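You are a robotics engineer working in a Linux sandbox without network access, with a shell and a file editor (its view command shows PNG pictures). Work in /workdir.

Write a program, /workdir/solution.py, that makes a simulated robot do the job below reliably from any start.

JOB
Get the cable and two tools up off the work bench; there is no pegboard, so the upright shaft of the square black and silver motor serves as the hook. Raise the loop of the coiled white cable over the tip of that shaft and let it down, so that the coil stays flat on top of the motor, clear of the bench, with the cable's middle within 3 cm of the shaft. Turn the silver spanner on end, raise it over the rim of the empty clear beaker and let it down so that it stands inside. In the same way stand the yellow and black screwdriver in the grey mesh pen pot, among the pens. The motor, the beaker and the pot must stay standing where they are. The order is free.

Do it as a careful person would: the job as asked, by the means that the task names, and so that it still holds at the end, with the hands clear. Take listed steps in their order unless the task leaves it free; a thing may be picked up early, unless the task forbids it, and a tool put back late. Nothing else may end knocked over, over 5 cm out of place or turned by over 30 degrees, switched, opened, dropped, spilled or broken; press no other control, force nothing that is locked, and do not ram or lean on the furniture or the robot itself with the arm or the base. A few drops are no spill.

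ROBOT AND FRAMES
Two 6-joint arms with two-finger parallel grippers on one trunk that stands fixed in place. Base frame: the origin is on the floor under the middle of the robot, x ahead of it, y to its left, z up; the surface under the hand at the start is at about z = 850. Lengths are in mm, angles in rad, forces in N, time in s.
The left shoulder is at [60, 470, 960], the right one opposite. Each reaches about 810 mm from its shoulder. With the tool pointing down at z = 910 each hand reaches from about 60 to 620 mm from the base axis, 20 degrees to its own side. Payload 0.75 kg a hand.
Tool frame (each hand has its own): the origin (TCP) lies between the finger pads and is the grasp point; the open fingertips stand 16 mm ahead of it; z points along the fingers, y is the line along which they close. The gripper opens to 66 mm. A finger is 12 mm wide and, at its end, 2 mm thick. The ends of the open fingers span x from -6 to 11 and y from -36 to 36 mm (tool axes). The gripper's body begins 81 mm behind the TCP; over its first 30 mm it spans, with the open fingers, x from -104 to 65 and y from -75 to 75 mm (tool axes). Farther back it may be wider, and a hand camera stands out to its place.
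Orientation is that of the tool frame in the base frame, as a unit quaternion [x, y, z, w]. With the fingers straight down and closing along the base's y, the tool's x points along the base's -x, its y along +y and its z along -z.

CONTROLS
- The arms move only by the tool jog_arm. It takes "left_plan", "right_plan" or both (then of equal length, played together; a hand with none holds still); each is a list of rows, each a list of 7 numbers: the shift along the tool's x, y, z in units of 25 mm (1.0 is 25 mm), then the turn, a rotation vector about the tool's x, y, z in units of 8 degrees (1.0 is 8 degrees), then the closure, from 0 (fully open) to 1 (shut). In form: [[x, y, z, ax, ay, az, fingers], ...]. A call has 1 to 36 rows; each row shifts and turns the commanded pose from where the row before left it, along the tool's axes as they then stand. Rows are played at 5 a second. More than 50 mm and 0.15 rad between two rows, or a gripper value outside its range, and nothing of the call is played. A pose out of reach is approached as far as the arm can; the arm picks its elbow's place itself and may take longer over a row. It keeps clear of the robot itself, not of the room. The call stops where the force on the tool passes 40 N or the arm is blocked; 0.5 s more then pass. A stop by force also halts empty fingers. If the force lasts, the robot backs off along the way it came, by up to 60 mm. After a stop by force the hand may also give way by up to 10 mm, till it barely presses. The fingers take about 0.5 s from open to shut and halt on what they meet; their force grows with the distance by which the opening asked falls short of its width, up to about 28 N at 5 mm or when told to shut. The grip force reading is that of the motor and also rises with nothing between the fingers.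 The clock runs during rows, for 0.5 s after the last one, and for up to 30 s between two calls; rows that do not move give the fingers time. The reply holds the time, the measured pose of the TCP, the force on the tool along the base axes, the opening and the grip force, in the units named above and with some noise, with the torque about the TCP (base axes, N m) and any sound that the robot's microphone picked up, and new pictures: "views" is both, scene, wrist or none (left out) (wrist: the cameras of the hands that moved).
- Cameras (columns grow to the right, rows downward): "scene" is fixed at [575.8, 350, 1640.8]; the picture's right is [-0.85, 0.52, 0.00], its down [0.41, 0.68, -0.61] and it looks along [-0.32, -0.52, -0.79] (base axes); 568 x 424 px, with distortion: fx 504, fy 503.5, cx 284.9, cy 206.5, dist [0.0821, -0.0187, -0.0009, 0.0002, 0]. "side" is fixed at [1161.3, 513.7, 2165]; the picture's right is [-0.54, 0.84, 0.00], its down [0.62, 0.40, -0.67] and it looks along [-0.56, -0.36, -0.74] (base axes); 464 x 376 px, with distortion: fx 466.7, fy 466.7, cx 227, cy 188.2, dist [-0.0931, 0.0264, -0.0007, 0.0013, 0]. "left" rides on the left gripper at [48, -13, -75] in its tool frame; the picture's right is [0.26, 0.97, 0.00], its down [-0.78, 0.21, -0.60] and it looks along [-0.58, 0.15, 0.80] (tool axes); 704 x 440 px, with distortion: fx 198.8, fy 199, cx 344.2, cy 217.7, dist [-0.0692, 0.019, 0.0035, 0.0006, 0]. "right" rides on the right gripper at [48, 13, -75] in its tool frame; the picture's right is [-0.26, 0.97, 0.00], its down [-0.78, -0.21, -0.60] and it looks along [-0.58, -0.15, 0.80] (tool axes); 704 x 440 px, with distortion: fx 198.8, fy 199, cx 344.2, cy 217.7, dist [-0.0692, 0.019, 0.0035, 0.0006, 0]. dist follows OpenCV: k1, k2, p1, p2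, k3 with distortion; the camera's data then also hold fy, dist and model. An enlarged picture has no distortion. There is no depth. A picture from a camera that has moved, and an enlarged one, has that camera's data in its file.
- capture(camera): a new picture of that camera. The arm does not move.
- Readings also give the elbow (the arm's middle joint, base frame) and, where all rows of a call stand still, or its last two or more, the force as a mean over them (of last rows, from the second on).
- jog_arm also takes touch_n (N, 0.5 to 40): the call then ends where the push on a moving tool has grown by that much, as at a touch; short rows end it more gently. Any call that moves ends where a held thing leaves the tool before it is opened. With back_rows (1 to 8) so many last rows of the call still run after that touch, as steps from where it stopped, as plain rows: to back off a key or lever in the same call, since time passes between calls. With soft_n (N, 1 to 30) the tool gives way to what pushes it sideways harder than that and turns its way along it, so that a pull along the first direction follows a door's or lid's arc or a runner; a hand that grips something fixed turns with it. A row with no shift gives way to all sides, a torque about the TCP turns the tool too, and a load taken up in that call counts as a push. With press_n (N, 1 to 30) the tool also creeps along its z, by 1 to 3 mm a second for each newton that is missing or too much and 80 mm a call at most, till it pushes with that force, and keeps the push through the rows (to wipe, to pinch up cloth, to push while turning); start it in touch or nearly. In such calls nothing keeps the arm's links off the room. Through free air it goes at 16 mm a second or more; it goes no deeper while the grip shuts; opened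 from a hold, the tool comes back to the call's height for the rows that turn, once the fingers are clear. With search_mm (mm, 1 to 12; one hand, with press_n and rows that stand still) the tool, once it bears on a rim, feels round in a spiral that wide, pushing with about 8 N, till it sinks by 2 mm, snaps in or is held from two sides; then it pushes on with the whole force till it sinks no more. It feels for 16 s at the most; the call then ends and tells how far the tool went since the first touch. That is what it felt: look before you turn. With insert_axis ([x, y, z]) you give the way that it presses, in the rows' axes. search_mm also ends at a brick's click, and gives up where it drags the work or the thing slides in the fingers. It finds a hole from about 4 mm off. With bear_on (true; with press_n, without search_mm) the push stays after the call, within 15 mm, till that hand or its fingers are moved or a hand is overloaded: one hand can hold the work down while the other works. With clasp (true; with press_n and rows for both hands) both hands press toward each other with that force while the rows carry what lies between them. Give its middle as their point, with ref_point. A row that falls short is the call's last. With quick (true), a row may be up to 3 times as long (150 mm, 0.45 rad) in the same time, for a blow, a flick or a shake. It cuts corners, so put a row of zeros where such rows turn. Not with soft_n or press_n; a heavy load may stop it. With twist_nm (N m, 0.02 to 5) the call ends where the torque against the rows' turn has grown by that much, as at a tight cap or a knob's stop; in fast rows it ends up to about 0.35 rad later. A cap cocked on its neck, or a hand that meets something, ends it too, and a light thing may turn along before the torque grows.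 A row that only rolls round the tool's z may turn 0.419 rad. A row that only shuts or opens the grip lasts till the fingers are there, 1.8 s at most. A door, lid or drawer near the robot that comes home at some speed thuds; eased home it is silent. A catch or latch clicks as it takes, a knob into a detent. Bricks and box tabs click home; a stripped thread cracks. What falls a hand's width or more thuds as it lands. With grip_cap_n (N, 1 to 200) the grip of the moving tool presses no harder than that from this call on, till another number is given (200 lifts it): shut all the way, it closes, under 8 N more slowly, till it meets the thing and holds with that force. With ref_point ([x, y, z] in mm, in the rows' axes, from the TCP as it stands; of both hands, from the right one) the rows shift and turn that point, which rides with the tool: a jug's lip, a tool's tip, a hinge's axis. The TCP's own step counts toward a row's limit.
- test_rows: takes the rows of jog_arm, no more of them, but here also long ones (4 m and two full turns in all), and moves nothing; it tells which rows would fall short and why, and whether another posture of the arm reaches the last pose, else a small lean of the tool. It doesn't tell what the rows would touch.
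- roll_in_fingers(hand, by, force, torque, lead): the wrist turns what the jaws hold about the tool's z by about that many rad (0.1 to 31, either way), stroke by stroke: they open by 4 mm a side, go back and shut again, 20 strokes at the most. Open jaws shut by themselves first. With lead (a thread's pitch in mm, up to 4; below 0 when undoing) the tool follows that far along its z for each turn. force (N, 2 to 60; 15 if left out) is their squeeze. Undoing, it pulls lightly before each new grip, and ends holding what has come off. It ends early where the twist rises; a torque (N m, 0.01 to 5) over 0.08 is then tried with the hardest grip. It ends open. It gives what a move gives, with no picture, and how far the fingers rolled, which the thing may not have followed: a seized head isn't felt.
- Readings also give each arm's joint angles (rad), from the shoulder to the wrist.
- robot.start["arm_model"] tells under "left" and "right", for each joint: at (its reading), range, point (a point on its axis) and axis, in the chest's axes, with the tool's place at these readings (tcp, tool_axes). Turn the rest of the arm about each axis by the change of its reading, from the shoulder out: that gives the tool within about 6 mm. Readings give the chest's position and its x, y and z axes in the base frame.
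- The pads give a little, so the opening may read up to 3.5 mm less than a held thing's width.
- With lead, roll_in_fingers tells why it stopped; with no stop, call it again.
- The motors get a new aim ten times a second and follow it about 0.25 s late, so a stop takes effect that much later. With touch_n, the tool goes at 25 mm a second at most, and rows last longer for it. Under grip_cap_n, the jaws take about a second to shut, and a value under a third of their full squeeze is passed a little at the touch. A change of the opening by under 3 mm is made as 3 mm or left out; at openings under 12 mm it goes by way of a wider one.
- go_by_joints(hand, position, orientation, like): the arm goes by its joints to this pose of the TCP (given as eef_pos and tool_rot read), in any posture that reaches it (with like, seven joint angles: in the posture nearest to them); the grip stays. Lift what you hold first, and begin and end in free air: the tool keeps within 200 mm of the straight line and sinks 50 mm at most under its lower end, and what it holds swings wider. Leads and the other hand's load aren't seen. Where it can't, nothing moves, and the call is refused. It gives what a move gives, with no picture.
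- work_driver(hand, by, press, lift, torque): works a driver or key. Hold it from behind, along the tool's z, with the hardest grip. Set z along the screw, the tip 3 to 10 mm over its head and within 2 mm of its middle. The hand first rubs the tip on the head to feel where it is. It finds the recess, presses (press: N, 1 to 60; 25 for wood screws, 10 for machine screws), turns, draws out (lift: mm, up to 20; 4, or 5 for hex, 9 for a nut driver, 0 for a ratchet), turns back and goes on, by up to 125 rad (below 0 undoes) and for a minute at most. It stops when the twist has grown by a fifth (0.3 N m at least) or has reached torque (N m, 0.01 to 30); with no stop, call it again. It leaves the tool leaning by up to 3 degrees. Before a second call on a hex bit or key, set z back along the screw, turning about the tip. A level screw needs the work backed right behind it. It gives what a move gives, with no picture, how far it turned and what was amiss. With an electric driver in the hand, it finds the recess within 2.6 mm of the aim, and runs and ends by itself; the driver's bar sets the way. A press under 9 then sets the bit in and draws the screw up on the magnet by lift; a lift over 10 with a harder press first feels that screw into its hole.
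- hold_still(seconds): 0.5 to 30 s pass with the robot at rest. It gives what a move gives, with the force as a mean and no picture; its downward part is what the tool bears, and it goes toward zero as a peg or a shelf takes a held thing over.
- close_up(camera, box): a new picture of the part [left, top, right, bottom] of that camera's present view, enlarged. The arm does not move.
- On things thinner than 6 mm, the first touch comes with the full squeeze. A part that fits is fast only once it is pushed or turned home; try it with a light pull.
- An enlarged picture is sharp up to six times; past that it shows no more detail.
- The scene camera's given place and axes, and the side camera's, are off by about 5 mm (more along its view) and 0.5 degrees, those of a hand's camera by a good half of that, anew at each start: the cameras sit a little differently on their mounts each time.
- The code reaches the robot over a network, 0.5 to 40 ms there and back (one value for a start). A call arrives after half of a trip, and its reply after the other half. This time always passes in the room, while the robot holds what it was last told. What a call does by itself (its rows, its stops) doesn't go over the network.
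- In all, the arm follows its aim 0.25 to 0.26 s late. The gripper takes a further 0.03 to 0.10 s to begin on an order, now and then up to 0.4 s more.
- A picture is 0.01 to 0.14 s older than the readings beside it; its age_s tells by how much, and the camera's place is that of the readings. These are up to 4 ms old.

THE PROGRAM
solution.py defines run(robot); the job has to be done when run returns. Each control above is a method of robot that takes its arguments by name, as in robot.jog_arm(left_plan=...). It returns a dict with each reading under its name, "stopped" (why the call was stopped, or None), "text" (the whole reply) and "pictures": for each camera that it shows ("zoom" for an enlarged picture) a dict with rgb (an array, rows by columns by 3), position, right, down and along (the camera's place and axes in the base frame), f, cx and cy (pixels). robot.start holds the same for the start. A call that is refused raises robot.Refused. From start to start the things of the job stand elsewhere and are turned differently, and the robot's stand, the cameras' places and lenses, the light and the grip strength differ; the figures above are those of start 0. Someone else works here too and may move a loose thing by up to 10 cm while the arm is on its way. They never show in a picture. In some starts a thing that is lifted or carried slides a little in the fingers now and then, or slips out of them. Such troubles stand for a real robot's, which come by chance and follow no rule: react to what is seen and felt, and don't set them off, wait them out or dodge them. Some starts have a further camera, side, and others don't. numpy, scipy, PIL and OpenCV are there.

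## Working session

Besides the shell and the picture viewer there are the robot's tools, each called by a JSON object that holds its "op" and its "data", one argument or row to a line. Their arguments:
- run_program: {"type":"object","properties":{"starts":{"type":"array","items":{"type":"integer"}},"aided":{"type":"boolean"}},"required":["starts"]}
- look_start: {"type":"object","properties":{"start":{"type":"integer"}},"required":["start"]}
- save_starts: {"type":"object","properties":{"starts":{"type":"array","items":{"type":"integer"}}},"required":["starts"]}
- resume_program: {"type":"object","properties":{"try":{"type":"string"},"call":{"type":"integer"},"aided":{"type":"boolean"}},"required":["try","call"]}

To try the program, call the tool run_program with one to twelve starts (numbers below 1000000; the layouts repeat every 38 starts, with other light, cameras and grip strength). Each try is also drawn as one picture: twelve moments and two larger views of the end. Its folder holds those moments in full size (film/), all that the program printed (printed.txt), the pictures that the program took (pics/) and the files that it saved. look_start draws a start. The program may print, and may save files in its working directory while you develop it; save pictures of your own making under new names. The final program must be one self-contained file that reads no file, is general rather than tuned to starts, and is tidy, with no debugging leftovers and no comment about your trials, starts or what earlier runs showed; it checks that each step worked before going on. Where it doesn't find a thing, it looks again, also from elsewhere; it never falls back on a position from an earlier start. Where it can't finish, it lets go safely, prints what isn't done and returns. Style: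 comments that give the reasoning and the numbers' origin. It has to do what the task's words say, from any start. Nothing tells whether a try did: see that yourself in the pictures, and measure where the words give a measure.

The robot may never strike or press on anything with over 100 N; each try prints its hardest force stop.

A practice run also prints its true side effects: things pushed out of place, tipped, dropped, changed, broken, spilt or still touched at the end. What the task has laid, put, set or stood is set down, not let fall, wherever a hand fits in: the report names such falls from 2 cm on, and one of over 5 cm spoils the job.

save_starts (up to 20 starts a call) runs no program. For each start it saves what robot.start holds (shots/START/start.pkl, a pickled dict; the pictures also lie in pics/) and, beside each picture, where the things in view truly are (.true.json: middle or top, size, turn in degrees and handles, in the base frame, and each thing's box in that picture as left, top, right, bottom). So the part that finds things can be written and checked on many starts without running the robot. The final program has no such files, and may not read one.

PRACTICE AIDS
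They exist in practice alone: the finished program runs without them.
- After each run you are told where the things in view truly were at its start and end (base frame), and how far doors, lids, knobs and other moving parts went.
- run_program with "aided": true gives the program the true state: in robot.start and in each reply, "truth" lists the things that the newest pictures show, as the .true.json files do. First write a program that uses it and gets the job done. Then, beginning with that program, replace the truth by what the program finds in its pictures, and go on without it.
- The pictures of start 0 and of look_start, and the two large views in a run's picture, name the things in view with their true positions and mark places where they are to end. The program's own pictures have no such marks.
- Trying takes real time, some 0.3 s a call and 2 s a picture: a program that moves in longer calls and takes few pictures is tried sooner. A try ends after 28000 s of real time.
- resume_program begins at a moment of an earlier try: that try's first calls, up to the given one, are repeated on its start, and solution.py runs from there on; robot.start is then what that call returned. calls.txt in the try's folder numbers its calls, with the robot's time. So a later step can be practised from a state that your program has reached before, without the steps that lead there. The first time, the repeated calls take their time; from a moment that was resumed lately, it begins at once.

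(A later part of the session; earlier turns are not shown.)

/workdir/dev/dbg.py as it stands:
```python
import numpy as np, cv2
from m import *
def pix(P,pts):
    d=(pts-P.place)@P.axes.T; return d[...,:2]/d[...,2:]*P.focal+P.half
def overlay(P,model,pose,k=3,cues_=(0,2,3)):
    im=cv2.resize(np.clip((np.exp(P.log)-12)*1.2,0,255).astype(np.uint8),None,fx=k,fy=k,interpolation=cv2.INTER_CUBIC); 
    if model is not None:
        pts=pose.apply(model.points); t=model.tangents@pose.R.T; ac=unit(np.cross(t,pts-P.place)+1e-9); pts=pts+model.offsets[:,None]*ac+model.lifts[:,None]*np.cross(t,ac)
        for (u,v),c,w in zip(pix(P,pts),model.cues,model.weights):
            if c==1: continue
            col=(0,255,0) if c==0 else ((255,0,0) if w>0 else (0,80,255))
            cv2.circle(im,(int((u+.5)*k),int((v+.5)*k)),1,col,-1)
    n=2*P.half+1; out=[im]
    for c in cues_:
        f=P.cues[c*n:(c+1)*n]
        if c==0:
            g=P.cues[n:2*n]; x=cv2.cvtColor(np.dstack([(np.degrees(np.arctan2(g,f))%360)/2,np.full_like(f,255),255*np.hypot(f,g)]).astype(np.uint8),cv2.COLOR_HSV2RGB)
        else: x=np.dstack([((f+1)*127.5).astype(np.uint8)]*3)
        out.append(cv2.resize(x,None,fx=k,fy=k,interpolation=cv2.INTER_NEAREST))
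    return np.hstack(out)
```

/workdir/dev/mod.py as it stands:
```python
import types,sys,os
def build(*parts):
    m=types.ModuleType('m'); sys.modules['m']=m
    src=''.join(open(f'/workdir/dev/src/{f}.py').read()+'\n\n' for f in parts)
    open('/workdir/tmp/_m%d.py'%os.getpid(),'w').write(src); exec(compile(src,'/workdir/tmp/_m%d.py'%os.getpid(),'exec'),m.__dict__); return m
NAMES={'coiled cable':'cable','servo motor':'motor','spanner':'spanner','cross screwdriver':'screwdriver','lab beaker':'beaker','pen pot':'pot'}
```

```bash
cd /workdir/dev; cat src/c_arm.py src/d_plan.py
```

```text
class Setback(Exception):
    pass


OPEN = 66.0
HELD_WIDTH = {"cable": (6, 16), "spanner": (8, 21), "screwdriver": (22, 38)}


class Arm:
    def __init__(self, robot, side):
        self.robot, self.side = robot, side
        sign = 1 if side == "left" else -1
        start = robot.start
        self.shoulder = np.array(start["chest position"]) + start["arm_model"][side]["point"][1]
        self.parked = Pose(np.array([190.0, 300 * sign, BENCH + 280]), pointing(-0.9 * sign))
        self.closure = 0.0
        self.shapes = {}
        self.read(start)
        self.aim = self.pose

    def read(self, reply):
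        self.pose = Pose(np.array(reply[self.side + "_eef_pos"]),
                         Rotation.from_quat(reply[self.side + "_tool_rot"]).as_matrix())
        self.opening = reply[self.side + "_gripper_width"]

    def joints(self, pose):
        return inverse(self.shoulder, pose)

    def slack(self, pose):
        return joint_room(self.joints(pose))

    def shape(self, opening):
        key = round(opening / 4)
        if key not in self.shapes:
            blocks = [fill(b) for b in hand_blocks(self.side, 4 * key)]
            self.shapes[key] = np.concatenate(blocks[:4]), np.concatenate(blocks[4:])
        return self.shapes[key]

    def solids(self):
        elbow = forward(self.shoulder, self.joints(self.pose))[1]
        cube = 35 * np.array(list(itertools.product((-1, 1), repeat=3)))
        links = [np.concatenate([elbow + cube, end + cube]) for end in (self.shoulder, self.pose.apply((0, 0, -HAND)))]
        return [self.pose.apply(fill(block)) for block in hand_blocks(self.side, self.opening)] + links

    def holds(self):
        return self.closure == 1 and self.opening > 1

    def play(self, poses, closures=None, **options):
        rows, last = [], self.aim
        for pose, closure in zip(poses, closures or [self.closure] * len(poses)):
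            step = last.inverse() @ pose
            rows.append([*(step.p / 25).tolist(), *(np.degrees(turn_between(np.eye(3), step.R)) / 8).tolist(), closure])
            last = pose
        self.closure = rows[-1][6]
        for first in range(0, len(rows), 36):
            reply = self.robot.jog_arm(**{self.side + "_plan": rows[first:first + 36]}, views="none", **options)
            self.read(reply)
            if reply["stopped"]:
                self.aim = self.pose
                raise Setback(f"the {self.side} arm was {reply['stopped']}")
        self.aim = Pose(self.pose.p, last.R)

    def glide(self, poses, speed):
        sag = self.aim.R @ self.pose.R.T
        poses = [self.aim] + [Pose(pose.p, sag @ pose.R) for pose in poses]
        cost = np.cumsum([0] + [max(np.linalg.norm(b.p - a.p), 240 * np.linalg.norm(turn_between(a.R, b.R))) + 1e-6
                                for a, b in zip(poses, poses[1:])])
        count = int(1.5 * cost[-1] / speed) + 1
        t = np.arange(1, count + 1) / count
        places = np.interp((3 * t ** 2 - 2 * t ** 3) * cost[-1], cost, np.arange(len(poses)))
        first = np.minimum(places.astype(int), len(poses) - 2)
        self.play([poses[i].toward(poses[i + 1], s - i) for i, s in zip(first, places)])

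    def move(self, pose, speed=18.0):
        self.glide([pose], speed)
        self.settle(pose)

    def settle(self, pose):
        for _ in range(3):
            if flat_distance(pose.p, self.pose.p) < 2.5 and abs(pose.p[2] - self.pose.p[2]) < 8:
                break
            self.glide([pose], 18.0)

    def set_fingers(self, opening):
        self.play([self.aim] * 3, [1 - opening / OPEN] * 3)

    def press(self, rows, closure):
        self.play([self.aim] * rows, [closure] * rows, press_n=3, insert_axis=(-UP @ self.aim.R).tolist())

    def lower(self, pose):
        for _ in range(12):
            height = self.pose.p[2]
            rows = int(np.clip((height - pose.p[2]) / 1.5 + 4, 6, 16))
            self.press(rows, self.closure)
            if height - self.pose.p[2] < 0.2 * rows or self.pose.p[2] < pose.p[2] - 25:
                break
            if self.pose.p[2] > pose.p[2] + 20 and flat_distance(self.pose.p, pose.p) > 4:
                self.glide([pose.shifted((self.pose.p - pose.p) * UP)], 18)
        return self.pose.p[2] - pose.p[2]
CLUTTER_TOP = BENCH + 80
ABOVE_ALL = BENCH + 160
SAFE_GAP = 8.0
GOOD_GAP = 30.0
GRIP_OPENING = {"cable": 34.0, "spanner": 42.0, "screwdriver": 62.0}
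LET_GO = {"cable": 20.0, "spanner": 40.0, "screwdriver": 56.0}


class Room:
    def __init__(self, things, stood, arms, arm, without=()):
        self.arm = arm
        self.rods = [rod for name, pose in things.items() if name not in without for rod in rods(name, pose)]
        self.rods += [rod for name in stood for rod in rods("stood tool", things[name])]
        self.rods.append((np.zeros(3), 2000 * UP, 40))
        for other in arms:
            self.rods.append((other.shoulder - 130 * UP, other.shoulder + 40 * UP, 85))
            if other is not arm:
                tool = other.pose
                wrist = tool.apply((0, 0, -HAND))
                elbow = forward(other.shoulder, other.joints(tool))[1]
                self.rods += [(tool.apply((0, 0, 16)), tool.apply((0, 0, -81)), 70),
                              (tool.apply((-15, 0, -75)), tool.apply((-15, 0, -135)), 110),
                              (tool.p, wrist, 50), (wrist, elbow, 50), (elbow, other.shoulder, 50)]
        self.bounds = [(np.minimum(a, b) - r, np.maximum(a, b) + r) for a, b, r in self.rods]
        corners = [pose.p[:2] for pose in things.values()] + [a.shoulder[:2] for a in arms]
        self.sides = ConvexHull(corners + [(-100, 0)]).equations

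    def over_clutter(self, points):
        inside = 45 - (points[:, :2] @ self.sides[:, :2].T + self.sides[:, 2]).max(1)
        return np.maximum(np.maximum(inside, points[:, 2] - CLUTTER_TOP), SAFE_GAP).min()

    def limbs(self, tool, opening):
        fingers, body = (tool.apply(points) for points in self.arm.shape(opening))
        elbow = forward(self.arm.shoulder, self.arm.joints(tool))[1]
        return fingers, body, np.linspace(tool.apply((0, 0, -HAND)), elbow, 8)

    def ball_gap(self, points, radii):
        low, high = points.min(0) - 35 - GOOD_GAP, points.max(0) + 35 + GOOD_GAP
        near = [rod for rod, (a, b) in zip(self.rods, self.bounds) if (a < high).all() and (b > low).all()]
        return min([GOOD_GAP] + [(rod_distance(points, rod) - radii).min() for rod in near])

    def gap(self, tool, opening, load=None):
        fingers, body, forearm = self.limbs(tool, opening)
        gaps = [body[:, 2].min() - BENCH, self.over_clutter(body),
                self.ball_gap(np.concatenate([fingers, body]), 0), self.ball_gap(forearm, 35)]
        if load is not None:
            gaps.append(self.ball_gap(tool.apply(load[:, :3]), load[:, 3]))
        return min(gaps)

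    def way(self, goal, opening, load=None):
        arm = self.arm
        hanging = np.array([(0, 0, 16)] + ([] if load is None else list(load[:, :3])))

        def margins(poses):
            return (min(self.gap(pose, opening, load) for pose in poses),
                    min([ABOVE_ALL] + [pose.apply(hanging)[:, 2].min() for pose in poses]))

        q0, q1 = arm.joints(arm.pose), arm.joints(goal)
        t = np.linspace(0, 1, int(np.abs(q1 - q0).max() / 0.07) + 8)[1:-1]
        end_gap, end_height = margins([arm.pose, goal])
        options = []
        for arch in (0, 0.1, 0.2, 0.35, 0.5, 0.7):
            path = q0 + np.outer(t, q1 - q0)
            path[:, 1] -= arch * np.sin(np.pi * t) ** 0.6
            poses = [forward(arm.shoulder, q)[0] for q in path]
            gap, height = margins(poses)
            if gap > end_gap - 3 and height > end_height - 3:
                return poses + [goal]
            if gap > min(SAFE_GAP, end_gap - 3):
                options.append((gap + (height - end_height) / 3, poses))
        if not options:
            raise Setback("there is no free way for the arm")
        return max(options, key=lambda option: option[0])[1] + [goal]

    def clear_share(self, tool, camera, points):
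        fingers, body, forearm = self.limbs(tool, 20)
        solid = np.concatenate([fingers, body, forearm]) - camera
        radii = np.repeat([5, 12, 40], [len(fingers), len(body), len(forearm)])[:, None]
        along = solid @ unit(points - camera).T
        aside = (solid ** 2).sum(1)[:, None] - along ** 2
        hidden = ((aside < radii ** 2) & (along < np.linalg.norm(points - camera, axis=1))).any(0)
        return 1 - hidden.mean()


def raised(arm, pose, most):
    for lift in np.arange(most, 0, -10.0):
        if arm.slack(pose.shifted(lift * UP)) > 0.06:
            return pose.shifted(lift * UP)
    return pose


def lookout(arm, R, spot):
    for height, inward in itertools.product((ABOVE_ALL, ABOVE_ALL - 30, ABOVE_ALL - 60), range(0, 81, 20)):
        back = (height - spot[2]) / -R[2, 2] + 16
        pose = Pose(spot - back * R[:, 2] + inward * unit((arm.shoulder - spot) * (1, 1, 0)), R)
        if arm.slack(pose) > 0.06:
            return pose
    raise Setback("the hand cannot get a view of it")


def shortfall(gap):
    return np.inf if gap < SAFE_GAP - 4 else ((GOOD_GAP - gap) / 10) ** 2


def strain(arm, poses):
    slack = min(arm.slack(pose) for pose in poses)
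    return np.inf if slack < 0.08 else 30 * max(0.4 - slack, 0) ** 2


def grasps(name):
    half = GRIP_OPENING[name] / 2 + 2
    tips = np.array([(x, y, 16) for x in (-5, 7) for y in (-half, half)])

    def grasp(spot, heading, lean, flipped, roll=0.0):
        R = turn(roll * level(heading)) @ pointing(heading, lean, flipped)
        depth = (REST[name] + (tips @ R[2]).min() - R[2, 0]) / R[2, 2]
        return Pose(spot - R @ (1, 0, depth), R)

    if name == "cable":
        angles, leans = np.radians(np.arange(60, 301, 20)), np.radians([0, 12, 24, 32, 38])
        for angle, side, lean in itertools.product(angles, (1, -1), leans):
            cost = 2 * lean + 0.8 * (abs(angle - np.pi) - 0.9) ** 2
            yield cost, grasp(RING_R * level(angle), angle + side * np.pi / 2, lean, False)
        return
    if name == "spanner":
        spots, rolls = (-40, 40), (0,)
    else:
        spots, rolls = (-58, -70), np.radians([0, 10, -10, 18, -18])
    for spot, roll, lean, flipped in itertools.product(spots, rolls, np.radians([-20, -10, 0, 10, 20, 30]), (True, False)):
        cost = 4 * abs(lean) + 7 * abs(roll) + 0.7 * (not flipped) + 0.5 * (spot != spots[0])
        yield cost, grasp(np.array([spot, 0, 0]), np.pi * (spot > 0), lean, flipped, roll)


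TILT = {"spanner": np.radians(12), "screwdriver": np.radians(8)}
FOOT_BACK = {"spanner": 9.0, "screwdriver": 2.0}
HOVER = {"cable": 48.0, "spanner": 130.0, "screwdriver": 158.0}


@dataclass
class Placing:
    cost: float
    down: Pose
    above: Pose
    away: Pose


def tool_ends(name, held):
    end = 1 if name == "screwdriver" or held.R[:, 0] @ held.p > 0 else -1
    return np.outer((end, -end), (LENGTH[name] / 2, 0, 0))


def placings(name, held, target):
    if name == "cable":
        for yaw in np.radians(np.arange(0, 360, 15)):
            flat = rot_z(yaw) @ (np.eye(3) if held.R[2, 2] < 0 else np.diag([1.0, -1, -1]))
            off_finger = unit((flat @ held.R.T @ held.p) * (1, 1, 0))
            ring = Pose(target.p + (MOTOR_H + REST[name]) * UP - 8 * level(yaw) - 2 * off_finger, flat)
            down = ring @ held.inverse()
            yield Placing(0, down, down.shifted(HOVER[name] * UP), down.shifted(40 * UP))
        return
    tip, top = held.apply(tool_ends(name, held))
    along = unit(tip - top)
    across = unit(np.cross((0, 0, 1), along))
    in_hand = np.stack([along, across, np.cross(along, across)])
    askews = np.radians([0, 30, -30] if name == "screwdriver" else [0])
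    for heading, askew in itertools.product(np.radians(np.arange(0, 360, 15)), askews):
        toward = heading + askew
        cost = abs(askew)
        if name == "screwdriver":
            cost += (1 + np.cos(3 * (toward - bearing(target.R[:, 0])))) ** 2
        way = -np.cos(TILT[name]) * UP - np.sin(TILT[name]) * level(toward)
        side = unit(np.cross(level(heading), way))
        R = np.stack([way, side, np.cross(way, side)], 1) @ in_hand
        down = Pose(target.p + FLOOR * UP - FOOT_BACK[name] * level(toward) - R @ tip, R)
        yield Placing(cost, down, down.shifted(HOVER[name] * UP), down.shifted(-40 * R[:, 2] + 10 * UP))


def load_balls(name, held):
    balls = carried_balls(name)
    return np.column_stack([held.apply(balls[:, :3]), balls[:, 3]])


def best_placing(room, cameras, name, held, target, start, habit=0.15, limit=np.inf, shun=()):
    arm, options = room.arm, []
    q0 = arm.joints(start)
    for placing in placings(name, held, target):
        q = arm.joints(placing.above)
        if joint_room(q) > 0.08:
            placing.cost += strain(arm, [placing.above, placing.down, placing.away]) + habit * np.abs(q - q0)[3:].sum()
            placing.cost += 20 * sum(np.linalg.norm(turn_between(R, placing.above.R)) < 0.45 for R in shun)
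            options.append(placing)
    load = load_balls(name, held)
    mouth = target.apply([(*32 * level(a)[:2], 85) for a in np.arange(8) * np.pi / 4])
    best = None
    for placing in sorted(options, key=lambda option: option.cost):
        if placing.cost >= limit:
            break
        if name == "cable":
            plugs = placing.down.apply(load[-4:, :3])
            gap = min(room.gap(placing.above, LET_GO[name]) + 12, room.ball_gap(plugs, 6) + 12, room.over_clutter(plugs) + 8)
        else:
            gap = min(room.gap(placing.down, LET_GO[name]), room.gap(placing.away, LET_GO[name]) + 8)
        placing.cost += shortfall(min(gap, GOOD_GAP))
        if placing.cost >= limit:
            continue
        shares = [min(room.clear_share(placing.above, camera, points) for points in (placing.above.apply(load[:, :3]), mouth))
                  for camera in cameras]
        placing.cost += 8 * (1 - max(shares)) ** 2 + 2 * (1 - min(shares)) ** 2
        if placing.cost < limit:
            best, limit = placing, placing.cost
    return best


def best_grasp(rooms, cameras, name, thing, target, tried, habit=0.0):
    options = []
    for room in rooms:
        for cost, grip in grasps(name):
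            tool = thing @ grip
            cost += strain(room.arm, [tool, tool.shifted(60 * UP)])
            cost += sum(side == room.arm.side and np.allclose(grip.R, old.R) for side, old in tried)
            options.append((cost + habit * np.linalg.norm(turn_between(room.arm.pose.R, tool.R)), room, grip))
    best, limit = None, np.inf
    for cost, room, grip in sorted(options, key=lambda option: option[0]):
        if cost >= limit:
            break
        tool = thing @ grip
        cost += shortfall(min(room.gap(tool.shifted(lift * UP), GRIP_OPENING[name]) for lift in (0, 70)))
        placing = cost < limit and best_placing(room, cameras, name, grip.inverse(), target, tool, limit=limit - cost)
        if placing:
            best, limit = (room.arm, grip), cost + placing.cost
    if best is None:
        raise Setback("no hand can take it from where it lies")
    return best
```

```bash
cd /workdir/dev; cat src/e_job.py; cat logger.py src/logger.py 2>/dev/null; cat cases.py
```

```text
SURE = {"motor": 0.6, "cable": 0.62, "pot": 0.42, "screwdriver": 0.72, "spanner": 0.6, "beaker": 0.47}
EXPECTED = 0.12
SURE_NEAR = {"cable": 0.62, "spanner": 0.33, "screwdriver": 0.6}
SURE_HELD = {"cable": 0.45, "spanner": 0.3, "screwdriver": 0.4}
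SURE_PLACED = {"cable": 0.45, "spanner": 0.35, "screwdriver": 0.45}
AREA_MIDDLE, AREA_SPANS = np.array([420.0, 0.0, BENCH]), (216, 576)
ATTEMPTS = 6


def note(*words):
    pass


def discs(centre, *sizes):
    return np.array([centre + radius * level(a) + height * UP for radius, height in sizes for a in np.arange(12) * np.pi / 6])


class Camera:
    def __init__(self, robot, name):
        self.robot, self.name = robot, name
        self.whole = View(robot.start["pictures"][name])
        self.skews = {}
        self.backdrops = {}

    def skew(self, name=None):
        return self.skews.get(name, np.median(list(self.skews.values()) or [np.zeros(3)], 0))

    def frame(self, points):
        pixels = self.whole.project(points + self.skew())
        pixels = np.clip(pixels[pixels[:, 0] > -1e4], 0, self.whole.size).astype(int)
        if len(pixels) > 1 and np.ptp(pixels, axis=0).min() > 20:
            return [*pixels.min(0).tolist(), *pixels.max(0).tolist()]

    def picture(self, box=None):
        if box:
            return self.robot.close_up(camera=self.name, box=box)["pictures"]["zoom"]
        return self.robot.capture(camera=self.name)["pictures"][self.name]


class Job:
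    def __init__(self, robot):
        self.robot = robot
        self.arms = [Arm(robot, side) for side in ("left", "right")]
        self.cameras = [Camera(robot, name) for name in ("scene", "side") if name in robot.start["pictures"]]
        self.eyes = [camera.whole.place for camera in self.cameras]
        self.things = {}
        self.placed = {}
        self.tried = {name: [] for name in TARGET}

    def view(self, camera, picture, also_hidden=()):
        hidden = [solid for arm in self.arms for solid in arm.solids()] + list(also_hidden)
        return View(picture, [solid + camera.skew() for solid in hidden])

    def wrist_patch(self, arm, centre, radius):
        picture = self.robot.capture(camera=arm.side)["pictures"][arm.side]
        return Patch(View(picture, arm.solids()[:4]), centre, radius)

    def locate(self, name, patches, centre, spans, refine=True):
        known, model = self.things.get(name), MODELS[name]
        guesses = [known] if known else []
        centre = np.array([*centre[:2], BENCH + REST.get(name, 0)])
        for camera, patch in patches.items():
            found = search(patch, model, centre + camera.skew(name), spans)[:2]
            guesses += [pose.shifted(-camera.skew(name)) for score, pose in found if score > SURE[name] - 0.05]
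        options = []
        for guess in guesses:
            support, sightings = EXPECTED * (guess is known), {}
            for camera, patch in patches.items():
                window = 8 if guess is known and name in camera.skews else 25 if camera.skews else 45
                twist = (0, 0, 0.1 if model.period else 0)
                score, pose = fit([patch], model, guess.shifted(camera.skew(name)), (window, window, 0), twist)
                visible = share(patch, model, pose)
                note("locate", name, camera.name, guess is known, score, visible, pose)
                support += score - SURE[name] * visible
                if score > (max(visible, 0.4) * (SURE[name] - EXPECTED) if guess is known else SURE[name]):
                    sightings[camera] = pose
            if sightings:
                options.append((support, guess, sightings))
        if not options:
            return False
        _, guess, sightings = max(options, key=lambda option: option[0])
        if refine or guess is not known:
            place = np.mean([pose.p - camera.skew(name) for camera, pose in sightings.items()], 0)
            self.things[name] = Pose(place, next(iter(sightings.values())).R)
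            for camera, pose in sightings.items():
                camera.skews[name] = pose.p - place
        return True

    def survey(self, pictures=None):
        patches = {camera: Patch(self.view(camera, pictures[camera.name] if pictures else camera.picture()),
                                 AREA_MIDDLE + 40 * UP, 700) for camera in self.cameras}
        finished = [*self.placed, *(TARGET[name] for name in self.placed)]
        return [name for name in SURE if name not in finished
                and (name in self.things and self.locate(name, patches, self.things[name].p, (110, 110))
                     or self.locate(name, patches, AREA_MIDDLE, AREA_SPANS))]

    def hunt(self, name):
        for y in (0, -350, 350):
            spot = AREA_MIDDLE + (0, y, 0)
            views = {camera: self.view(camera, camera.picture(camera.frame(discs(spot, (300, 0))))) for camera in self.cameras}
            if self.locate(name, {camera: Patch(view, spot, 400) for camera, view in views.items()}, spot, (216, 216)):
                return
        for arm, y in itertools.product(self.arms, (60, 330)):
            spot = np.array([400, np.sign(arm.shoulder[1]) * y, BENCH + REST.get(name, 0)])
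            self.travel(arm, lookout(arm, pointing(bearing(spot - arm.shoulder), 0.5), spot))
            if name in self.survey():
                return self.park()
            found = search(self.wrist_patch(arm, spot, 400), MODELS[name], spot, (216, 216))
            self.park()
            if found and found[0][0] > SURE[name]:
                self.things[name] = found[0][1]
                return
        raise Setback(f"the {name} is nowhere to be seen")

    def surroundings(self, name):
        top = BENCH + HOVER[name] + LENGTH.get(name, MOTOR_H) + 25
        centre = self.things[TARGET[name]].p
        return centre + (top - BENCH) / 3 * UP, discs(centre, (130, 0), (130, 95), (90, top - BENCH))

    def take_backdrops(self, name):
        target, patches = TARGET[name], {}
        centre, points = self.surroundings(name)
        balls = load_balls(name, self.things[name])
        ghost = [discs(ball[:3], (ball[3] + 8, 0), (ball[3], ball[3])) for ball in balls]
        for camera in self.cameras:
            box = camera.frame(points)
            picture = camera.picture(box)
            camera.backdrops[name] = box, self.view(camera, picture, ghost)
            patches[camera] = Patch(self.view(camera, picture), centre, 280)
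        if not self.locate(target, patches, self.things[target].p, (110, 110)):
            raise Setback(f"a closer look does not show the {target}")

    def shift(self, by):
        by = by * (1, 1, 0)
        self.things = {name: pose.shifted(by) for name, pose in self.things.items()}
        for camera in self.cameras:
            camera.skews = {name: skew - by for name, skew in camera.skews.items()}

    def room(self, arm, *without):
        stood = [TARGET[name] for name in self.placed if name in LENGTH]
        return Room(self.things, stood, self.arms, arm, without)

    def travel(self, arm, goal, name=None, held=None):
        opening = max(arm.opening, OPEN * (1 - arm.closure))
        if held:
            arm.glide(self.room(arm, name).way(goal, opening, load_balls(name, held)), 22)
        else:
            arm.glide(self.room(arm).way(goal, opening), 35)
        arm.settle(goal)

    def rise(self, arm, height):
        if height - arm.pose.p[2] > 15:
            arm.glide([raised(arm, arm.pose, height - arm.pose.p[2])], 18)

    def park(self):
        for arm in self.arms:
            if np.linalg.norm(arm.pose.p - arm.parked.p) > 40:
                self.rise(arm, ABOVE_ALL)
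                self.travel(arm, arm.parked)

    def pick(self, name):
        def choose(arms, habit):
            return best_grasp([self.room(arm, name) for arm in arms], self.eyes, name, self.things[name],
                              self.things[TARGET[name]], self.tried[name], habit)

        model = MODELS[name]
        arm, grip = choose(self.arms, 0.0)
        arm.closure = 1 - GRIP_OPENING[name] / OPEN
        self.travel(arm, lookout(arm, (self.things[name] @ grip).R, self.things[name].p))

        confirmed = name in self.survey()
        guess = self.things[name]
        patch = self.wrist_patch(arm, guess.p, 280)
        found = search(patch, model, guess.p, (45, 45) if confirmed else (130, 130))
        note("lookout", name, confirmed, guess, found[:3], patch, arm.pose)
        if not found or found[0][0] < SURE_NEAR[name]:
            raise Setback(f"the hand's camera does not find the {name}")
        if confirmed:
            self.shift(found[0][1].p - guess.p)
        self.things[name] = guess = found[0][1]
        arm, grip = choose([arm], 1.0)
        hover = (guess @ grip).shifted(50 * UP)
        self.travel(arm, raised(arm, hover, 70))
        arm.move(hover)

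        patch = self.wrist_patch(arm, guess.p, 220)
        score, thing = fit([patch], model, guess, (100, 100, 0), (0, 0, 0.3), doubt=0.1)
        note("hover", name, score, share(patch, model, thing), guess, thing, patch, arm.pose)
        if flat_distance(thing.p, guess.p) > 25 or score < max(share(patch, model, thing), 0.4) * SURE_NEAR[name]:
            raise Setback(f"the {name} is no longer under the hand")
        self.shift(thing.p - guess.p)
        self.tried[name].append((arm.side, grip))
        tool = thing @ grip
        arm.move(tool.shifted(20 * UP))
        short = arm.lower(tool)
        note("down", name, short, tool, arm.pose)
        if short > 14:
            raise Setback(f"the fingers met something above the {name}")
        arm.press(6, 1.0)
        note("shut", name, arm.opening, arm.pose)
        if not HELD_WIDTH[name][0] < arm.opening < HELD_WIDTH[name][1]:
            arm.set_fingers(GRIP_OPENING[name])
            raise Setback(f"the fingers did not close on the {name}")
        return arm, grip.inverse()

    def changes(self, camera, name):
        box, backdrop = camera.backdrops[name]
        view, centre = self.view(camera, camera.picture(box)), self.surroundings(name)[0]
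        return Patch(view, centre, 280), Patch(view, centre, 280, backdrop)

    def sight(self, arm, name, held, resting):
        target, model, load = TARGET[name], RAISED[name], arm.pose @ held
        patches = {camera: self.changes(camera, name) for camera in self.cameras}
        if not self.locate(target, {camera: plain for camera, (plain, _) in patches.items()}, self.things[target].p, (110, 110), False):
            return None
        note("state", name, load, [camera.skew(target) for camera in self.cameras], [camera.skew() for camera in self.cameras], self.things[target], resting)
        for camera, (_, patch) in patches.items():
            patch.place = patch.place - camera.skew(target)
        views = [patch for camera, (_, patch) in patches.items() if target in camera.skews and share(patch, model, load) > 0.4]
        if not views:
            return None
        height = 20 if len(views) > 1 and not resting else 0
        score, seen = fit(views, model, load, (32, 32, height), (0.18, 0.18, 0.3 * (name == "cable")), 4.0)
        visible = sum(share(patch, model, seen) for patch in views)
        note("sight", name, score, visible, len(views), load, seen, self.things[target], views, resting, arm.pose)
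        if score < SURE_HELD[name] * visible:
            return None
        astray = ((seen @ held.inverse()).p - arm.pose.p) * (1, 1, 0)
        self.shift(-astray)
        return arm.pose.inverse() @ seen.shifted(-astray)

    def well_placed(self, name, pose, held):
        target = self.things[TARGET[name]].p
        if name == "cable":
            return flat_distance(pose.p, target) < 18 and flat_distance(pose.apply((RING_TO_MIDDLE, 0, 0)), target) < 22
        return flat_distance(pose.apply(tool_ends(name, held)[0]), target) < 30

    def place(self, arm, name, held):
        shun, aimed = [], False
        self.rise(arm, arm.pose.p[2] + 130)
        for _ in range(8):
            if not arm.holds():
                raise Setback("it slipped out of the fingers")
            placing = best_placing(self.room(arm, name), self.eyes, name, held, self.things[TARGET[name]], arm.pose,
                                   habit=3.0 if aimed else 0.15, shun=shun)
            if placing is None:
                raise Setback("the hand cannot bring it there")
            near = (flat_distance(arm.pose.p, placing.above.p) < 15
                    and np.linalg.norm(turn_between(arm.pose.R, placing.above.R)) < 0.14)
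            self.travel(arm, placing.above, name, held)
            if not (aimed and near):
                sighted = self.sight(arm, name, held, False)
                aimed, held = bool(sighted), sighted or held
                if not aimed:
                    shun.append(placing.above.R)
                continue
            short = arm.lower(placing.down)
            note("lowered", name, short, placing.down, arm.pose)
            if abs(short) < 25:
                held = arm.pose.inverse() @ (arm.pose @ held).shifted(-short * UP)
                held = self.sight(arm, name, held, True) or held
                if arm.holds() and self.well_placed(name, arm.pose @ held, held):
                    return self.let_go(arm, name, held, placing)
            self.rise(arm, placing.above.p[2])
            aimed = False
        raise Setback("it could not be brought into place")

    def let_go(self, arm, name, held, placing):
        self.things[name] = arm.pose @ held
        self.placed[name] = held
        arm.set_fingers(LET_GO[name])
        arm.glide([arm.pose.shifted(placing.away.p - placing.down.p)], 10)
        self.rise(arm, arm.pose.p[2] + 90)

    def put_back(self, arm, name, held, origin):
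        self.rise(arm, BENCH + 80 + HOVER[name] * (1 + (name != "cable")))
        self.travel(arm, raised(arm, origin, 130), name, held)
        arm.move(origin.shifted(40 * UP))
        arm.lower(origin)
        arm.set_fingers(GRIP_OPENING[name])

    def in_place(self, name):
        target = TARGET[name]
        for camera in self.cameras:
            patch = self.changes(camera, name)[1]
            foot = self.things[target].p + camera.skew(target)
            if name == "cable":
                score, pose = search(patch, RAISED[name], foot + (MOTOR_H + REST[name]) * UP, (24, 24))[0]
                good = flat_distance(pose.apply((RING_TO_MIDDLE, 0, 0)), foot) < 30
            else:
                score, pose = leaning(patch, name, np.sign(tool_ends(name, self.placed[name])[0, 0]), foot + FLOOR * UP)
                good = True
            note("in place", name, camera.name, score, good, pose, foot, patch, self.placed[name])
            if good and score > SURE_PLACED[name]:
                return True
        return False

    def attempt(self, name):
        seen = self.survey()
        for wanted in (name, TARGET[name]):
            if wanted not in seen:
                self.hunt(wanted)
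        self.take_backdrops(name)
        arm, held = self.pick(name)
        origin = arm.pose
        try:
            self.place(arm, name, held)
        finally:
            if arm.holds():
                self.put_back(arm, name, held, origin)

    def do(self):
        self.survey(self.robot.start["pictures"])
        attempts = dict.fromkeys(TARGET, 0)
        for _ in range(len(TARGET) * ATTEMPTS + 3):
            try:
                self.park()
                self.placed = {name: held for name, held in self.placed.items() if self.in_place(name)}
                left = [name for name in TARGET if name not in self.placed and attempts[name] < ATTEMPTS]
                if not left:
                    break
                name = min(left, key=lambda name: attempts[name] // 3)
                attempts[name] += 1
                self.attempt(name)
            except (Setback, self.robot.Refused) as trouble:
                print(f"Setback: {trouble}.")
        for name, target in TARGET.items():
            print(f"The {name} is in its place at the {target}." if name in self.placed else f"Not done: the {name} is not at the {target}.")


def run(robot):
    Job(robot).do()


import pickle as _pickle, time as _time, traceback as _tb
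_SCENE_ONLY=False
_LOG=[]
_Patch=Patch
class Patch(_Patch):
    def __init__(s,view,centre,radius,earlier=None):
        _Patch.__init__(s,view,centre,radius,earlier); s.src=(view,centre.copy(),radius,earlier)
def _view(v):
    if v is None: return None
    if not hasattr(v,'packed'): v.packed=dict(vars(v),rgb=cv2.imencode('.png',v.rgb)[1],clear=cv2.imencode('.png',v.clear)[1])
    return v.packed
def _plain(w):
    if isinstance(w,Patch): return dict(view=_view(w.src[0]),centre=w.src[1],radius=w.src[2],earlier=_view(w.src[3]),place=w.place.copy())
    if isinstance(w,Pose): return dict(p=w.p.copy(),R=w.R.copy())
    if isinstance(w,(list,tuple)): return [_plain(x) for x in w]
    return w
def note(*words): _LOG.append(dict(name='note',words=_plain(words)))
class _Logged:
    def __init__(s,robot):
        s.r=robot; s.n=0; s.start=dict(robot.start); s.Refused=robot.Refused
        s.keep('start',{},robot.start)
        if _SCENE_ONLY: s.start['pictures']={k:v for k,v in s.start['pictures'].items() if k!='side'}
        s.start.pop('truth',None)
    def keep(s,name,kw,R):
        d={k:v for k,v in R.items() if k not in('pictures',)}
        d['pictures']={c:{k:(v if k!='rgb' else cv2.imencode('.png',v)[1]) for k,v in p.items()} for c,p in R['pictures'].items()}
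        _LOG.append(dict(n=s.n,name=name,kw=kw,R=d,wall=_time.time()))
    def __getattr__(s,name):
        def f(**kw):
            R=getattr(s.r,name)(**kw); s.n+=1; s.keep(name,kw,R); return R
        return f
_print=print
def print(*a): note('print',*a); _print(*a)
def run(robot):
    try: Job(_Logged(robot)).do()
    except Exception: print(_tb.format_exc())
    finally: _pickle.dump(_LOG,open('log.pkl','wb'))
import os; os.environ['OPENBLAS_NUM_THREADS']='1'
from lg import *
from mod import *
build('a_geom','b_see','c_arm','d_plan','e_job'); from m import *
import m as M_
from dbg import *
import glob
cv2.setNumThreads(1)
def P_(w): return Pose(w['p'],w['R'])
def V_(d):
    if d is None: return None
    v=View.__new__(View); v.__dict__.update(d); v.rgb=cv2.imdecode(d['rgb'],cv2.IMREAD_COLOR); v.clear=cv2.imdecode(d['clear'],0); return v
def Pa_(d,plain=False,centre=None,radius=None):
    p=Patch(V_(d['view']),d['centre'] if centre is None else centre,radius or d['radius'],None if plain else V_(d['earlier'])); p.place=d['place']; return p
def notes(run,kind):
    f=f'/workdir/tmp/notes_{run}.pkl'
    if not os.path.exists(f):
        out=[]; T={}
        for e in pickle.load(open(f'/workdir/runs/{run}/log.pkl','rb')):
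            if 'R' in e:
                n=e['n']
                for t in e['R'].get('truth',[]):
                    if t['name'] in NAMES and 'centre' in t: T[NAMES[t['name']]]=dict(t,n=n)
                if 'left_gripper_width' in e['R']: W={s:e['R'][s+'_gripper_width'] for s in('left','right')}
            elif e['words'][0]!='locate': out.append(dict(run=run,n=n,w=e['words'],T=dict(T),W=W))
        pickle.dump(out,open(f,'wb'))
    return [c for c in pickle.load(open(f,'rb')) if c['w'][0]==kind]
def runs(pat): return sorted((r.split('/')[-2] for p in pat.split(',') for r in glob.glob(f'/workdir/runs/{p}*/log.pkl')),key=lambda r:(r[:3],int(r.split('start')[1])))
def true_mid(c,name): return np.array(c['T'][name]['centre'])
def true_axis(c,name):
    t=c['T'][name]
    if name=='screwdriver': return unit(np.array(t['centre'])-t['handles'][0])
```

```bash
cd /workdir/dev; ./mk.sh log; cat lg.py mod.py dbg.py sv.py tr.py plantest.py; cat /tmp/t3.py; ls ../runs | tr '\n' ' '
```

```text
1155 ../solution.py
import pickle, numpy as np, cv2, sys
from util import *
from mod import NAMES
np.set_printoptions(suppress=True,precision=1,linewidth=220)
def loadlog(run):
    L=pickle.load(open(f'/workdir/runs/{run}/log.pkl','rb'))
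    for e in L:
        if 'R' not in e: continue
        for c,p in e['R']['pictures'].items():
            p['rgb']=cv2.imdecode(p['rgb'],cv2.IMREAD_COLOR)
            for k in('position','right','down','along'): p[k]=np.array(p[k],float)
    return L
def fm(w):
    if isinstance(w,dict) and 'view' in w: return 'P'
    if isinstance(w,dict):
        R=w['R']; x=R[:,0]
        return '<%s az%d el%d>'%(' '.join('%.0f'%v for v in w['p']),np.degrees(np.arctan2(x[1],x[0])),np.degrees(np.arcsin(np.clip(x[2],-1,1))))
    if isinstance(w,list): return '['+' '.join(fm(x) for x in w)+']'
    if isinstance(w,(float,np.floating)): return '%.2f'%w
    return str(w)
def dump(run,a=0,b=10**6,locate=False,calls=True):
    n=0; T={}
    for e in loadlog(run):
        n=e.get('n',n)
        if 'R' in e:
            for t in e['R'].get('truth',[]):
                if t['name'] in NAMES and 'centre' in t: T[NAMES[t['name']]]=t
        if not a<=n<=b: continue
        if e['name']=='note':
            w=e['words']
            if w[0]=='locate' and not locate: continue
            t=T.get(w[1]) if isinstance(w[1],str) else None
            print('     #',' '.join(fm(x) for x in w),'' if t is None else ' TRUE %s %d'%(np.array(t['centre']).round().astype(int),t['yaw']))
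        elif not calls: continue
        elif e['name']=='jog_arm':
            s='left' if 'left_plan' in e['kw'] else 'right'; P=np.array(e['kw'][s+'_plan']); R=e['R']
            print(n,'t%.0f'%R['time'],s[0],len(P),'P' if 'press_n' in e['kw'] else '','d%.0f'%np.linalg.norm(P[:,:3].sum(0)*25),'c%.2f'%P[-1,6],np.array(R[s+'_eef_pos']),'w',R[s+'_gripper_width'],'F',np.array(R[s+'_contact_force']),(R['stopped'] or '')[:70])
        else: print(n,e['name'],*e['kw'].values())
if __name__=='__main__':
    a=sys.argv[2:]; dump(sys.argv[1],*map(int,a[:2]),locate='l' in a,calls='q' not in a)
import types,sys,os
def build(*parts):
    m=types.ModuleType('m'); sys.modules['m']=m
    src=''.join(open(f'/workdir/dev/src/{f}.py').read()+'\n\n' for f in parts)
    open('/workdir/tmp/_m%d.py'%os.getpid(),'w').write(src); exec(compile(src,'/workdir/tmp/_m%d.py'%os.getpid(),'exec'),m.__dict__); return m
NAMES={'coiled cable':'cable','servo motor':'motor','spanner':'spanner','cross screwdriver':'screwdriver','lab beaker':'beaker','pen pot':'pot'}
import numpy as np, cv2
from m import *
def pix(P,pts):
    d=(pts-P.place)@P.axes.T; return d[...,:2]/d[...,2:]*P.focal+P.half
def overlay(P,model,pose,k=3,cues_=(0,2,3)):
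    im=cv2.resize(np.clip((np.exp(P.log)-12)*1.2,0,255).astype(np.uint8),None,fx=k,fy=k,interpolation=cv2.INTER_CUBIC); 
    if model is not None:
        pts=pose.apply(model.points); t=model.tangents@pose.R.T; ac=unit(np.cross(t,pts-P.place)+1e-9); pts=pts+model.offsets[:,None]*ac+model.lifts[:,None]*np.cross(t,ac)
        for (u,v),c,w in zip(pix(P,pts),model.cues,model.weights):
            if c==1: continue
            col=(0,255,0) if c==0 else ((255,0,0) if w>0 else (0,80,255))
            cv2.circle(im,(int((u+.5)*k),int((v+.5)*k)),1,col,-1)
    n=2*P.half+1; out=[im]
    for c in cues_:
        f=P.cues[c*n:(c+1)*n]
        if c==0:
            g=P.cues[n:2*n]; x=cv2.cvtColor(np.dstack([(np.degrees(np.arctan2(g,f))%360)/2,np.full_like(f,255),255*np.hypot(f,g)]).astype(np.uint8),cv2.COLOR_HSV2RGB)
        else: x=np.dstack([((f+1)*127.5).astype(np.uint8)]*3)
        out.append(cv2.resize(x,None,fx=k,fy=k,interpolation=cv2.INTER_NEAREST))
    return np.hstack(out)
from cases import *
ims=[];lab=[]
for a in sys.argv[1:]:
    r,ns=a.split(':'); ns=list(map(int,ns.split(',')))
    for kind in('sight','in place'):
      for c in notes(r,kind):
        if c['n'] not in ns: continue
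        w=c['w']
        for d in (w[8] if kind=='sight' else [w[7]]):
            P=Pa_(d); pose=P_(w[6] if kind=='sight' else w[5]); im=overlay(P,(RAISED if kind=='sight' else STOOD)[w[1]],pose,2,(7,))
            n=2*P.half+1; m=cv2.resize((P.clear==0).astype(np.uint8),None,fx=2,fy=2)>0; m=np.hstack([m,m]); im[m]=im[m]//2+np.array([0,0,70],np.uint8)
            u,v=(pix(P,pose.p)*2).astype(int); h=170; u=np.clip(u,h,2*n-h); v=np.clip(v,h,2*n-h)
            ims.append(np.hstack([im[v-h:v+h,u-h:u+h],im[v-h:v+h,2*n+u-h:2*n+u+h]])); lab.append('%s %d'%(r,c['n']))
montage(ims,2,'../tmp/a.png',lab)
from lg import *
run=sys.argv[1]; names=sys.argv[2].split(','); last={}
for e in loadlog(run):
    for t in e.get('R',{}).get('truth',[]):
        if 'centre' in t and t['name'] in names:
            c=np.array(t['centre'])
            if t['name'] not in last or np.linalg.norm(c-last[t['name']])>float(sys.argv[3] if len(sys.argv)>3 else 3):
                print(e['n'],t['name'],c,t.get('yaw'),t.get('tilt')); last[t['name']]=c
import os; os.environ['OPENBLAS_NUM_THREADS']='1'
import time,sys,types,multiprocessing as mp
from util import *
from mod import *
build('a_geom','b_see','c_arm','d_plan','e_job'); from m import *
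def things_of(T):
    th={}
    def P(n,z,off=0,dy=0):
        t=T[n]; y=np.radians(t['yaw']); return lying(t['centre'][0]+off*np.cos(y),t['centre'][1]+off*np.sin(y),z,y+dy)
    th['cable']=P('coiled cable',856,-21.5); th['motor']=P('servo motor',850); th['spanner']=P('spanner',854,0,np.pi); th['screwdriver']=P('cross screwdriver',865)
    if 'lab beaker' in T: th['beaker']=P('lab beaker',850,2)
    th['pot']=P('pen pot',850); pen=np.array(list(T['pens'])[0]); th['pot'].R=rot_z(bearing(pen-th['pot'].p))
    return th
View.share=lambda self,points:(cv2.remap(self.clear,self.project(points).astype(np.float32)[None],None,cv2.INTER_NEAREST)>0).mean()
def one(a):
    s,ncam=a
    S=load(s); J=Job(types.SimpleNamespace(start=S)); J.things=th=things_of(truth(s)); J.cameras=J.cameras[:ncam]
    eyes=[c.whole.place for c in J.cameras]; out=[]
    for a in J.arms:
        try: J.room(a).way(a.parked,OPEN)
        except Setback as e: out.append('PARK '+a.side)
        a.pose=a.aim=a.parked
    vis=[]
    for c in J.cameras:
        V=View(S['pictures'][c.name],[x for a in J.arms for x in a.solids()])
        vis+=['%s/%s %.1f'%(n,c.name,V.share(p.apply(MODELS[n].outline))) for n,p in th.items() if V.share(p.apply(MODELS[n].outline))<.9]
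    for n in TARGET:
        if TARGET[n] not in th: continue
        t0=time.time(); st='grasp'
        try:
            arm,grip=best_grasp([J.room(a,n) for a in J.arms],eyes,n,th[n],th[TARGET[n]],[]); t1=time.time()-t0
            tool=th[n]@grip; held=grip.inverse(); room=J.room(arm,n); st='lookout'
            lk=lookout(arm,tool.R,th[n].p); st='way0'; J.room(arm).way(lk,GRIP_OPENING[n]); arm.pose=lk
            st='way1'; J.room(arm).way(raised(arm,tool.shifted(50*UP),70),GRIP_OPENING[n])
            arm.pose=top=raised(arm,tool,130); st='placing'
            pl=best_placing(room,eyes,n,held,th[TARGET[n]],arm.pose); st='way2'
            load_=load_balls(n,held); w=room.way(pl.above,20,load_); g=min(room.gap(p,20,load_) for p in w)
            tg=th[TARGET[n]]; sh=[]
            for pose in (pl.above,pl.down):
                arm.pose=pose; q=[]
                for c in J.cameras:
                    V=View(S['pictures'][c.name],[x for a in J.arms for x in a.solids()])
                    q.append((V.share((pose@held).apply(MODELS[n].outline)),V.share(tg.apply(MODELS[TARGET[n]].outline))))
                sh.append('%d,%d'%tuple(9.9*np.array(max(q,key=min))))
            out.append('%s %s c%4.1f ln%3d/%3d gap%2d/%2d/%2d lk%3d up%3d v%s %.0fs'%(n[:2],arm.side[0],pl.cost,np.degrees(np.arcsin(tool.R[2,0])),np.degrees(np.arcsin(tool.R[2,1])),room.gap(tool,GRIP_OPENING[n]),g,room.gap(pl.down,LET_GO[n]),lk.p[2]-850,top.p[2]-tool.p[2],'/'.join(sh),t1))
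            th[n]=pl.down@held; J.placed[n]=held; arm.pose=raised(arm,pl.away,90); st='park'; J.room(arm).way(arm.parked,LET_GO[n])
        except Setback as e: out.append('%s FAIL %s %s'%(n,st,e))
        for a in J.arms: a.pose=a.parked
    return '%2d '%s+' | '.join(out)+' '+' '.join(vis)
if __name__=='__main__':
    with mp.Pool(2) as p:
        for r in p.imap(one,[(s,int(sys.argv[1])) for s in eval(sys.argv[2])]): print(r,flush=True)
import sys; sys.path.insert(0,'/workdir/dev')
from cases import *
for name in TARGET:
  for rest in (False,True):
    print(name,rest); out=[]
    for r in runs('009'):
        for c in notes(r,'sight'):
            w=c['w']
            if w[1]!=name or w[9]!=rest: continue
            seen=P_(w[6]); mid=seen.apply((21.5*(name=='cable'),0,0))
            e=(mid-w[7]['p']*(1,1,0))-(true_mid(c,name)-true_mid(c,TARGET[name])*(1,1,0))
            a=true_axis(c,name); ang='' if a is None else ' a%.0f'%np.degrees(np.arccos(np.clip(a@seen.R[:,0],-1,1)))
            out.append('%s/%d %.2f v%.1f e%.0f z%.0f%s'%(r[9:],c['n'],w[2]/w[3],w[3],np.hypot(*e[:2]),e[2],ang))
    print(' | '.join(out))
print('in place')
for name in TARGET:
    out=[]
    for r in runs('009'):
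        seen=set()
        for c in notes(r,'in place'):
            w=c['w']
            if w[1]!=name or w[2] in seen: continue
            seen.add(w[2]); mid=P_(w[5]).apply((21.5*(name=='cable'),0,0)); e=(mid-w[6]*(1,1,0))-(true_mid(c,name)-true_mid(c,TARGET[name])*(1,1,0))
            out.append('%s %s %.2f e%.0f'%(r[9:],w[2],w[3],np.linalg.norm(e)))
    print(name,' | '.join(out))
003_start0 004_start3 004_start5 005_start14 005_start7 006_start1 006_start2 008_start1 008_start12 008_start4 008_start6 009_start14 009_start18 009_start2 009_start21 009_start24 009_start25 009_start27 009_start3 009_start32 009_start33 009_start34 009_start9 010_start2 
```

View /workdir/start0/pics/000_scene.png

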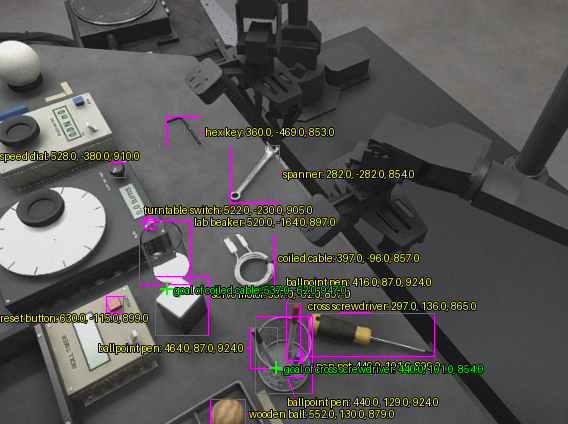

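```bash
cd /workdir/dev; python lg.py 009_start2 0 1000 q | tail -12; python lg.py 009_start2 | tail -24; ls ../runs/009_start2; cat util.py
```

```text
     # down spanner 2.37 <415 -290 867 az69 el9> <418 -291 869 az69 el10>  TRUE [ 435 -252  854] 68
     # print Setback: the right arm was stopped in row 1 (right hand): the force on the tool passed its limit at 40 N (the readings are from after the stop); the commanded pose is now the measured one. 
     # in place cable scene 0.62 True <415 -16 926 az-135 el0> [407.8 -24.2 850. ] P <1 -30 15 az-59 el-20>  TRUE [402 -38 927] -134
     # print Setback: the pot is nowhere to be seen. 
     # in place cable scene 0.62 True <415 -16 926 az-135 el0> [407.8 -24.2 850. ] P <1 -30 15 az-59 el-20>  TRUE [402 -38 927] -134
     # print Setback: the pot is nowhere to be seen. 
     # in place cable scene 0.62 True <415 -16 926 az-135 el0> [407.8 -24.2 850. ] P <1 -30 15 az-59 el-20>  TRUE [402 -38 927] -134
     # print Setback: the pot is nowhere to be seen. 
     # in place cable scene 0.62 True <415 -16 926 az-135 el0> [407.8 -24.2 850. ] P <1 -30 15 az-59 el-20>  TRUE [402 -38 927] -134
     # print The cable is in its place at the motor. 
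     # print Not done: the spanner is not at the beaker. 
     # print Not done: the screwdriver is not at the pot. 
394 capture scene
395 capture side
396 capture left
397 t705 l 8  d174 c0.06 [ 186.4  303.7 1131.1] w 61.9 F [ -3.6   7.6 -11. ] 
398 t706 l 1  d5 c0.06 [ 190.   300.1 1130.8] w 61.9 F [ -6.9   7.3 -11.1] 
399 t708 r 11  d245 c1.00 [ 341.6 -130.2 1030.5] w 12.0 F [-0.2  2.5  6.3] 
400 t709 r 1  d7 c1.00 [ 340.7 -132.6 1021.2] w 12.0 F [2.6 2.7 6.1] 
401 capture scene
402 capture side
403 capture right
404 t722 r 11  d246 c1.00 [ 189.6 -299.6 1121.6] w 12.0 F [ 1.5  2.3 -7.5] 
405 t723 r 1  d8 c1.00 [ 189.4 -300.  1129.4] w 12.0 F [ 1.7 -0.6 -9.6] 
406 t725 r 8  d176 c1.00 [ 312.6 -364.5 1029. ] w 12.0 F [10.2  5.2  4.1] 
407 capture scene
408 capture side
409 capture right
410 t738 r 8  d173 c1.00 [ 189.1 -305.8 1129.9] w 12.0 F [ -3.6  -5.8 -12.4] 
411 t738 r 1  d6 c1.00 [ 190.4 -300.  1130.3] w 12.0 F [ -5.1  -7.2 -10.7] 
     # print Setback: the pot is nowhere to be seen. 
412 close_up scene [216, 162, 368, 314]
     # in place cable scene 0.62 True <415 -16 926 az-135 el0> [407.8 -24.2 850. ] P <1 -30 15 az-59 el-20>  TRUE [402 -38 927] -134
     # print The cable is in its place at the motor. 
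     # print Not done: the spanner is not at the beaker. 
     # print Not done: the screwdriver is not at the pot. 
calls.txt
film
film.png
log.pkl
pics
printed.txt
solution.py
import pickle, json, numpy as np, cv2, glob, os
def load(s): return pickle.load(open(f'/workdir/shots/{s}/start.pkl','rb'))
def truth(s):
    T={}
    for f in sorted(glob.glob(f'/workdir/shots/{s}/pics/*.true.json')):
        for t in json.load(open(f))['things']:
            n=t['name']
            if 'top' in t: n+=' top'
            if n=='ballpoint pen':
                T.setdefault('pens',{})[tuple(t['centre'])]=t
            else: T[n]=t
    return T
def montage(ims,cols,path=None,labels=None):
    h=max(i.shape[0] for i in ims); w=max(i.shape[1] for i in ims)
    rows=(len(ims)+cols-1)//cols
    M=np.zeros((rows*h,cols*w,3),np.uint8)
    for k,i in enumerate(ims):
        if i.ndim==2: i=np.dstack([i]*3)
        i=np.ascontiguousarray(i).copy()
        if labels is not None: cv2.putText(i,str(labels[k]),(3,14),cv2.FONT_HERSHEY_SIMPLEX,0.5,(0,255,0),1)
        M[k//cols*h:k//cols*h+i.shape[0],k%cols*w:k%cols*w+i.shape[1]]=i
    if path: cv2.imwrite(path,M[:,:,::-1])
    return M
from scipy.spatial.transform import Rotation as Rot
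def proj(c,P):
    d=np.asarray(P,float)-c['position']; z=d@c['along']; x=d@c['right']/z; y=d@c['down']/z
    if 'dist' in c:
        k1,k2,p1,p2,k3=c['dist']; r2=x*x+y*y; g=1+k1*r2+k2*r2*r2+k3*r2**3
        x,y=x*g+2*p1*x*y+p2*(r2+2*x*x), y*g+p1*(r2+2*y*y)+2*p2*x*y
    return np.stack([c['cx']+c['f']*x,c['cy']+c.get('fy',c['f'])*y],-1)
def corners(t):
    s=np.array(t['size'])/2; R=Rot.from_euler('z',t['yaw'],degrees=True)
    return R.apply([[a*s[0],b*s[1],c*s[2]] for a in (-1,1) for b in (-1,1) for c in (-1,1)])+t['centre']
```

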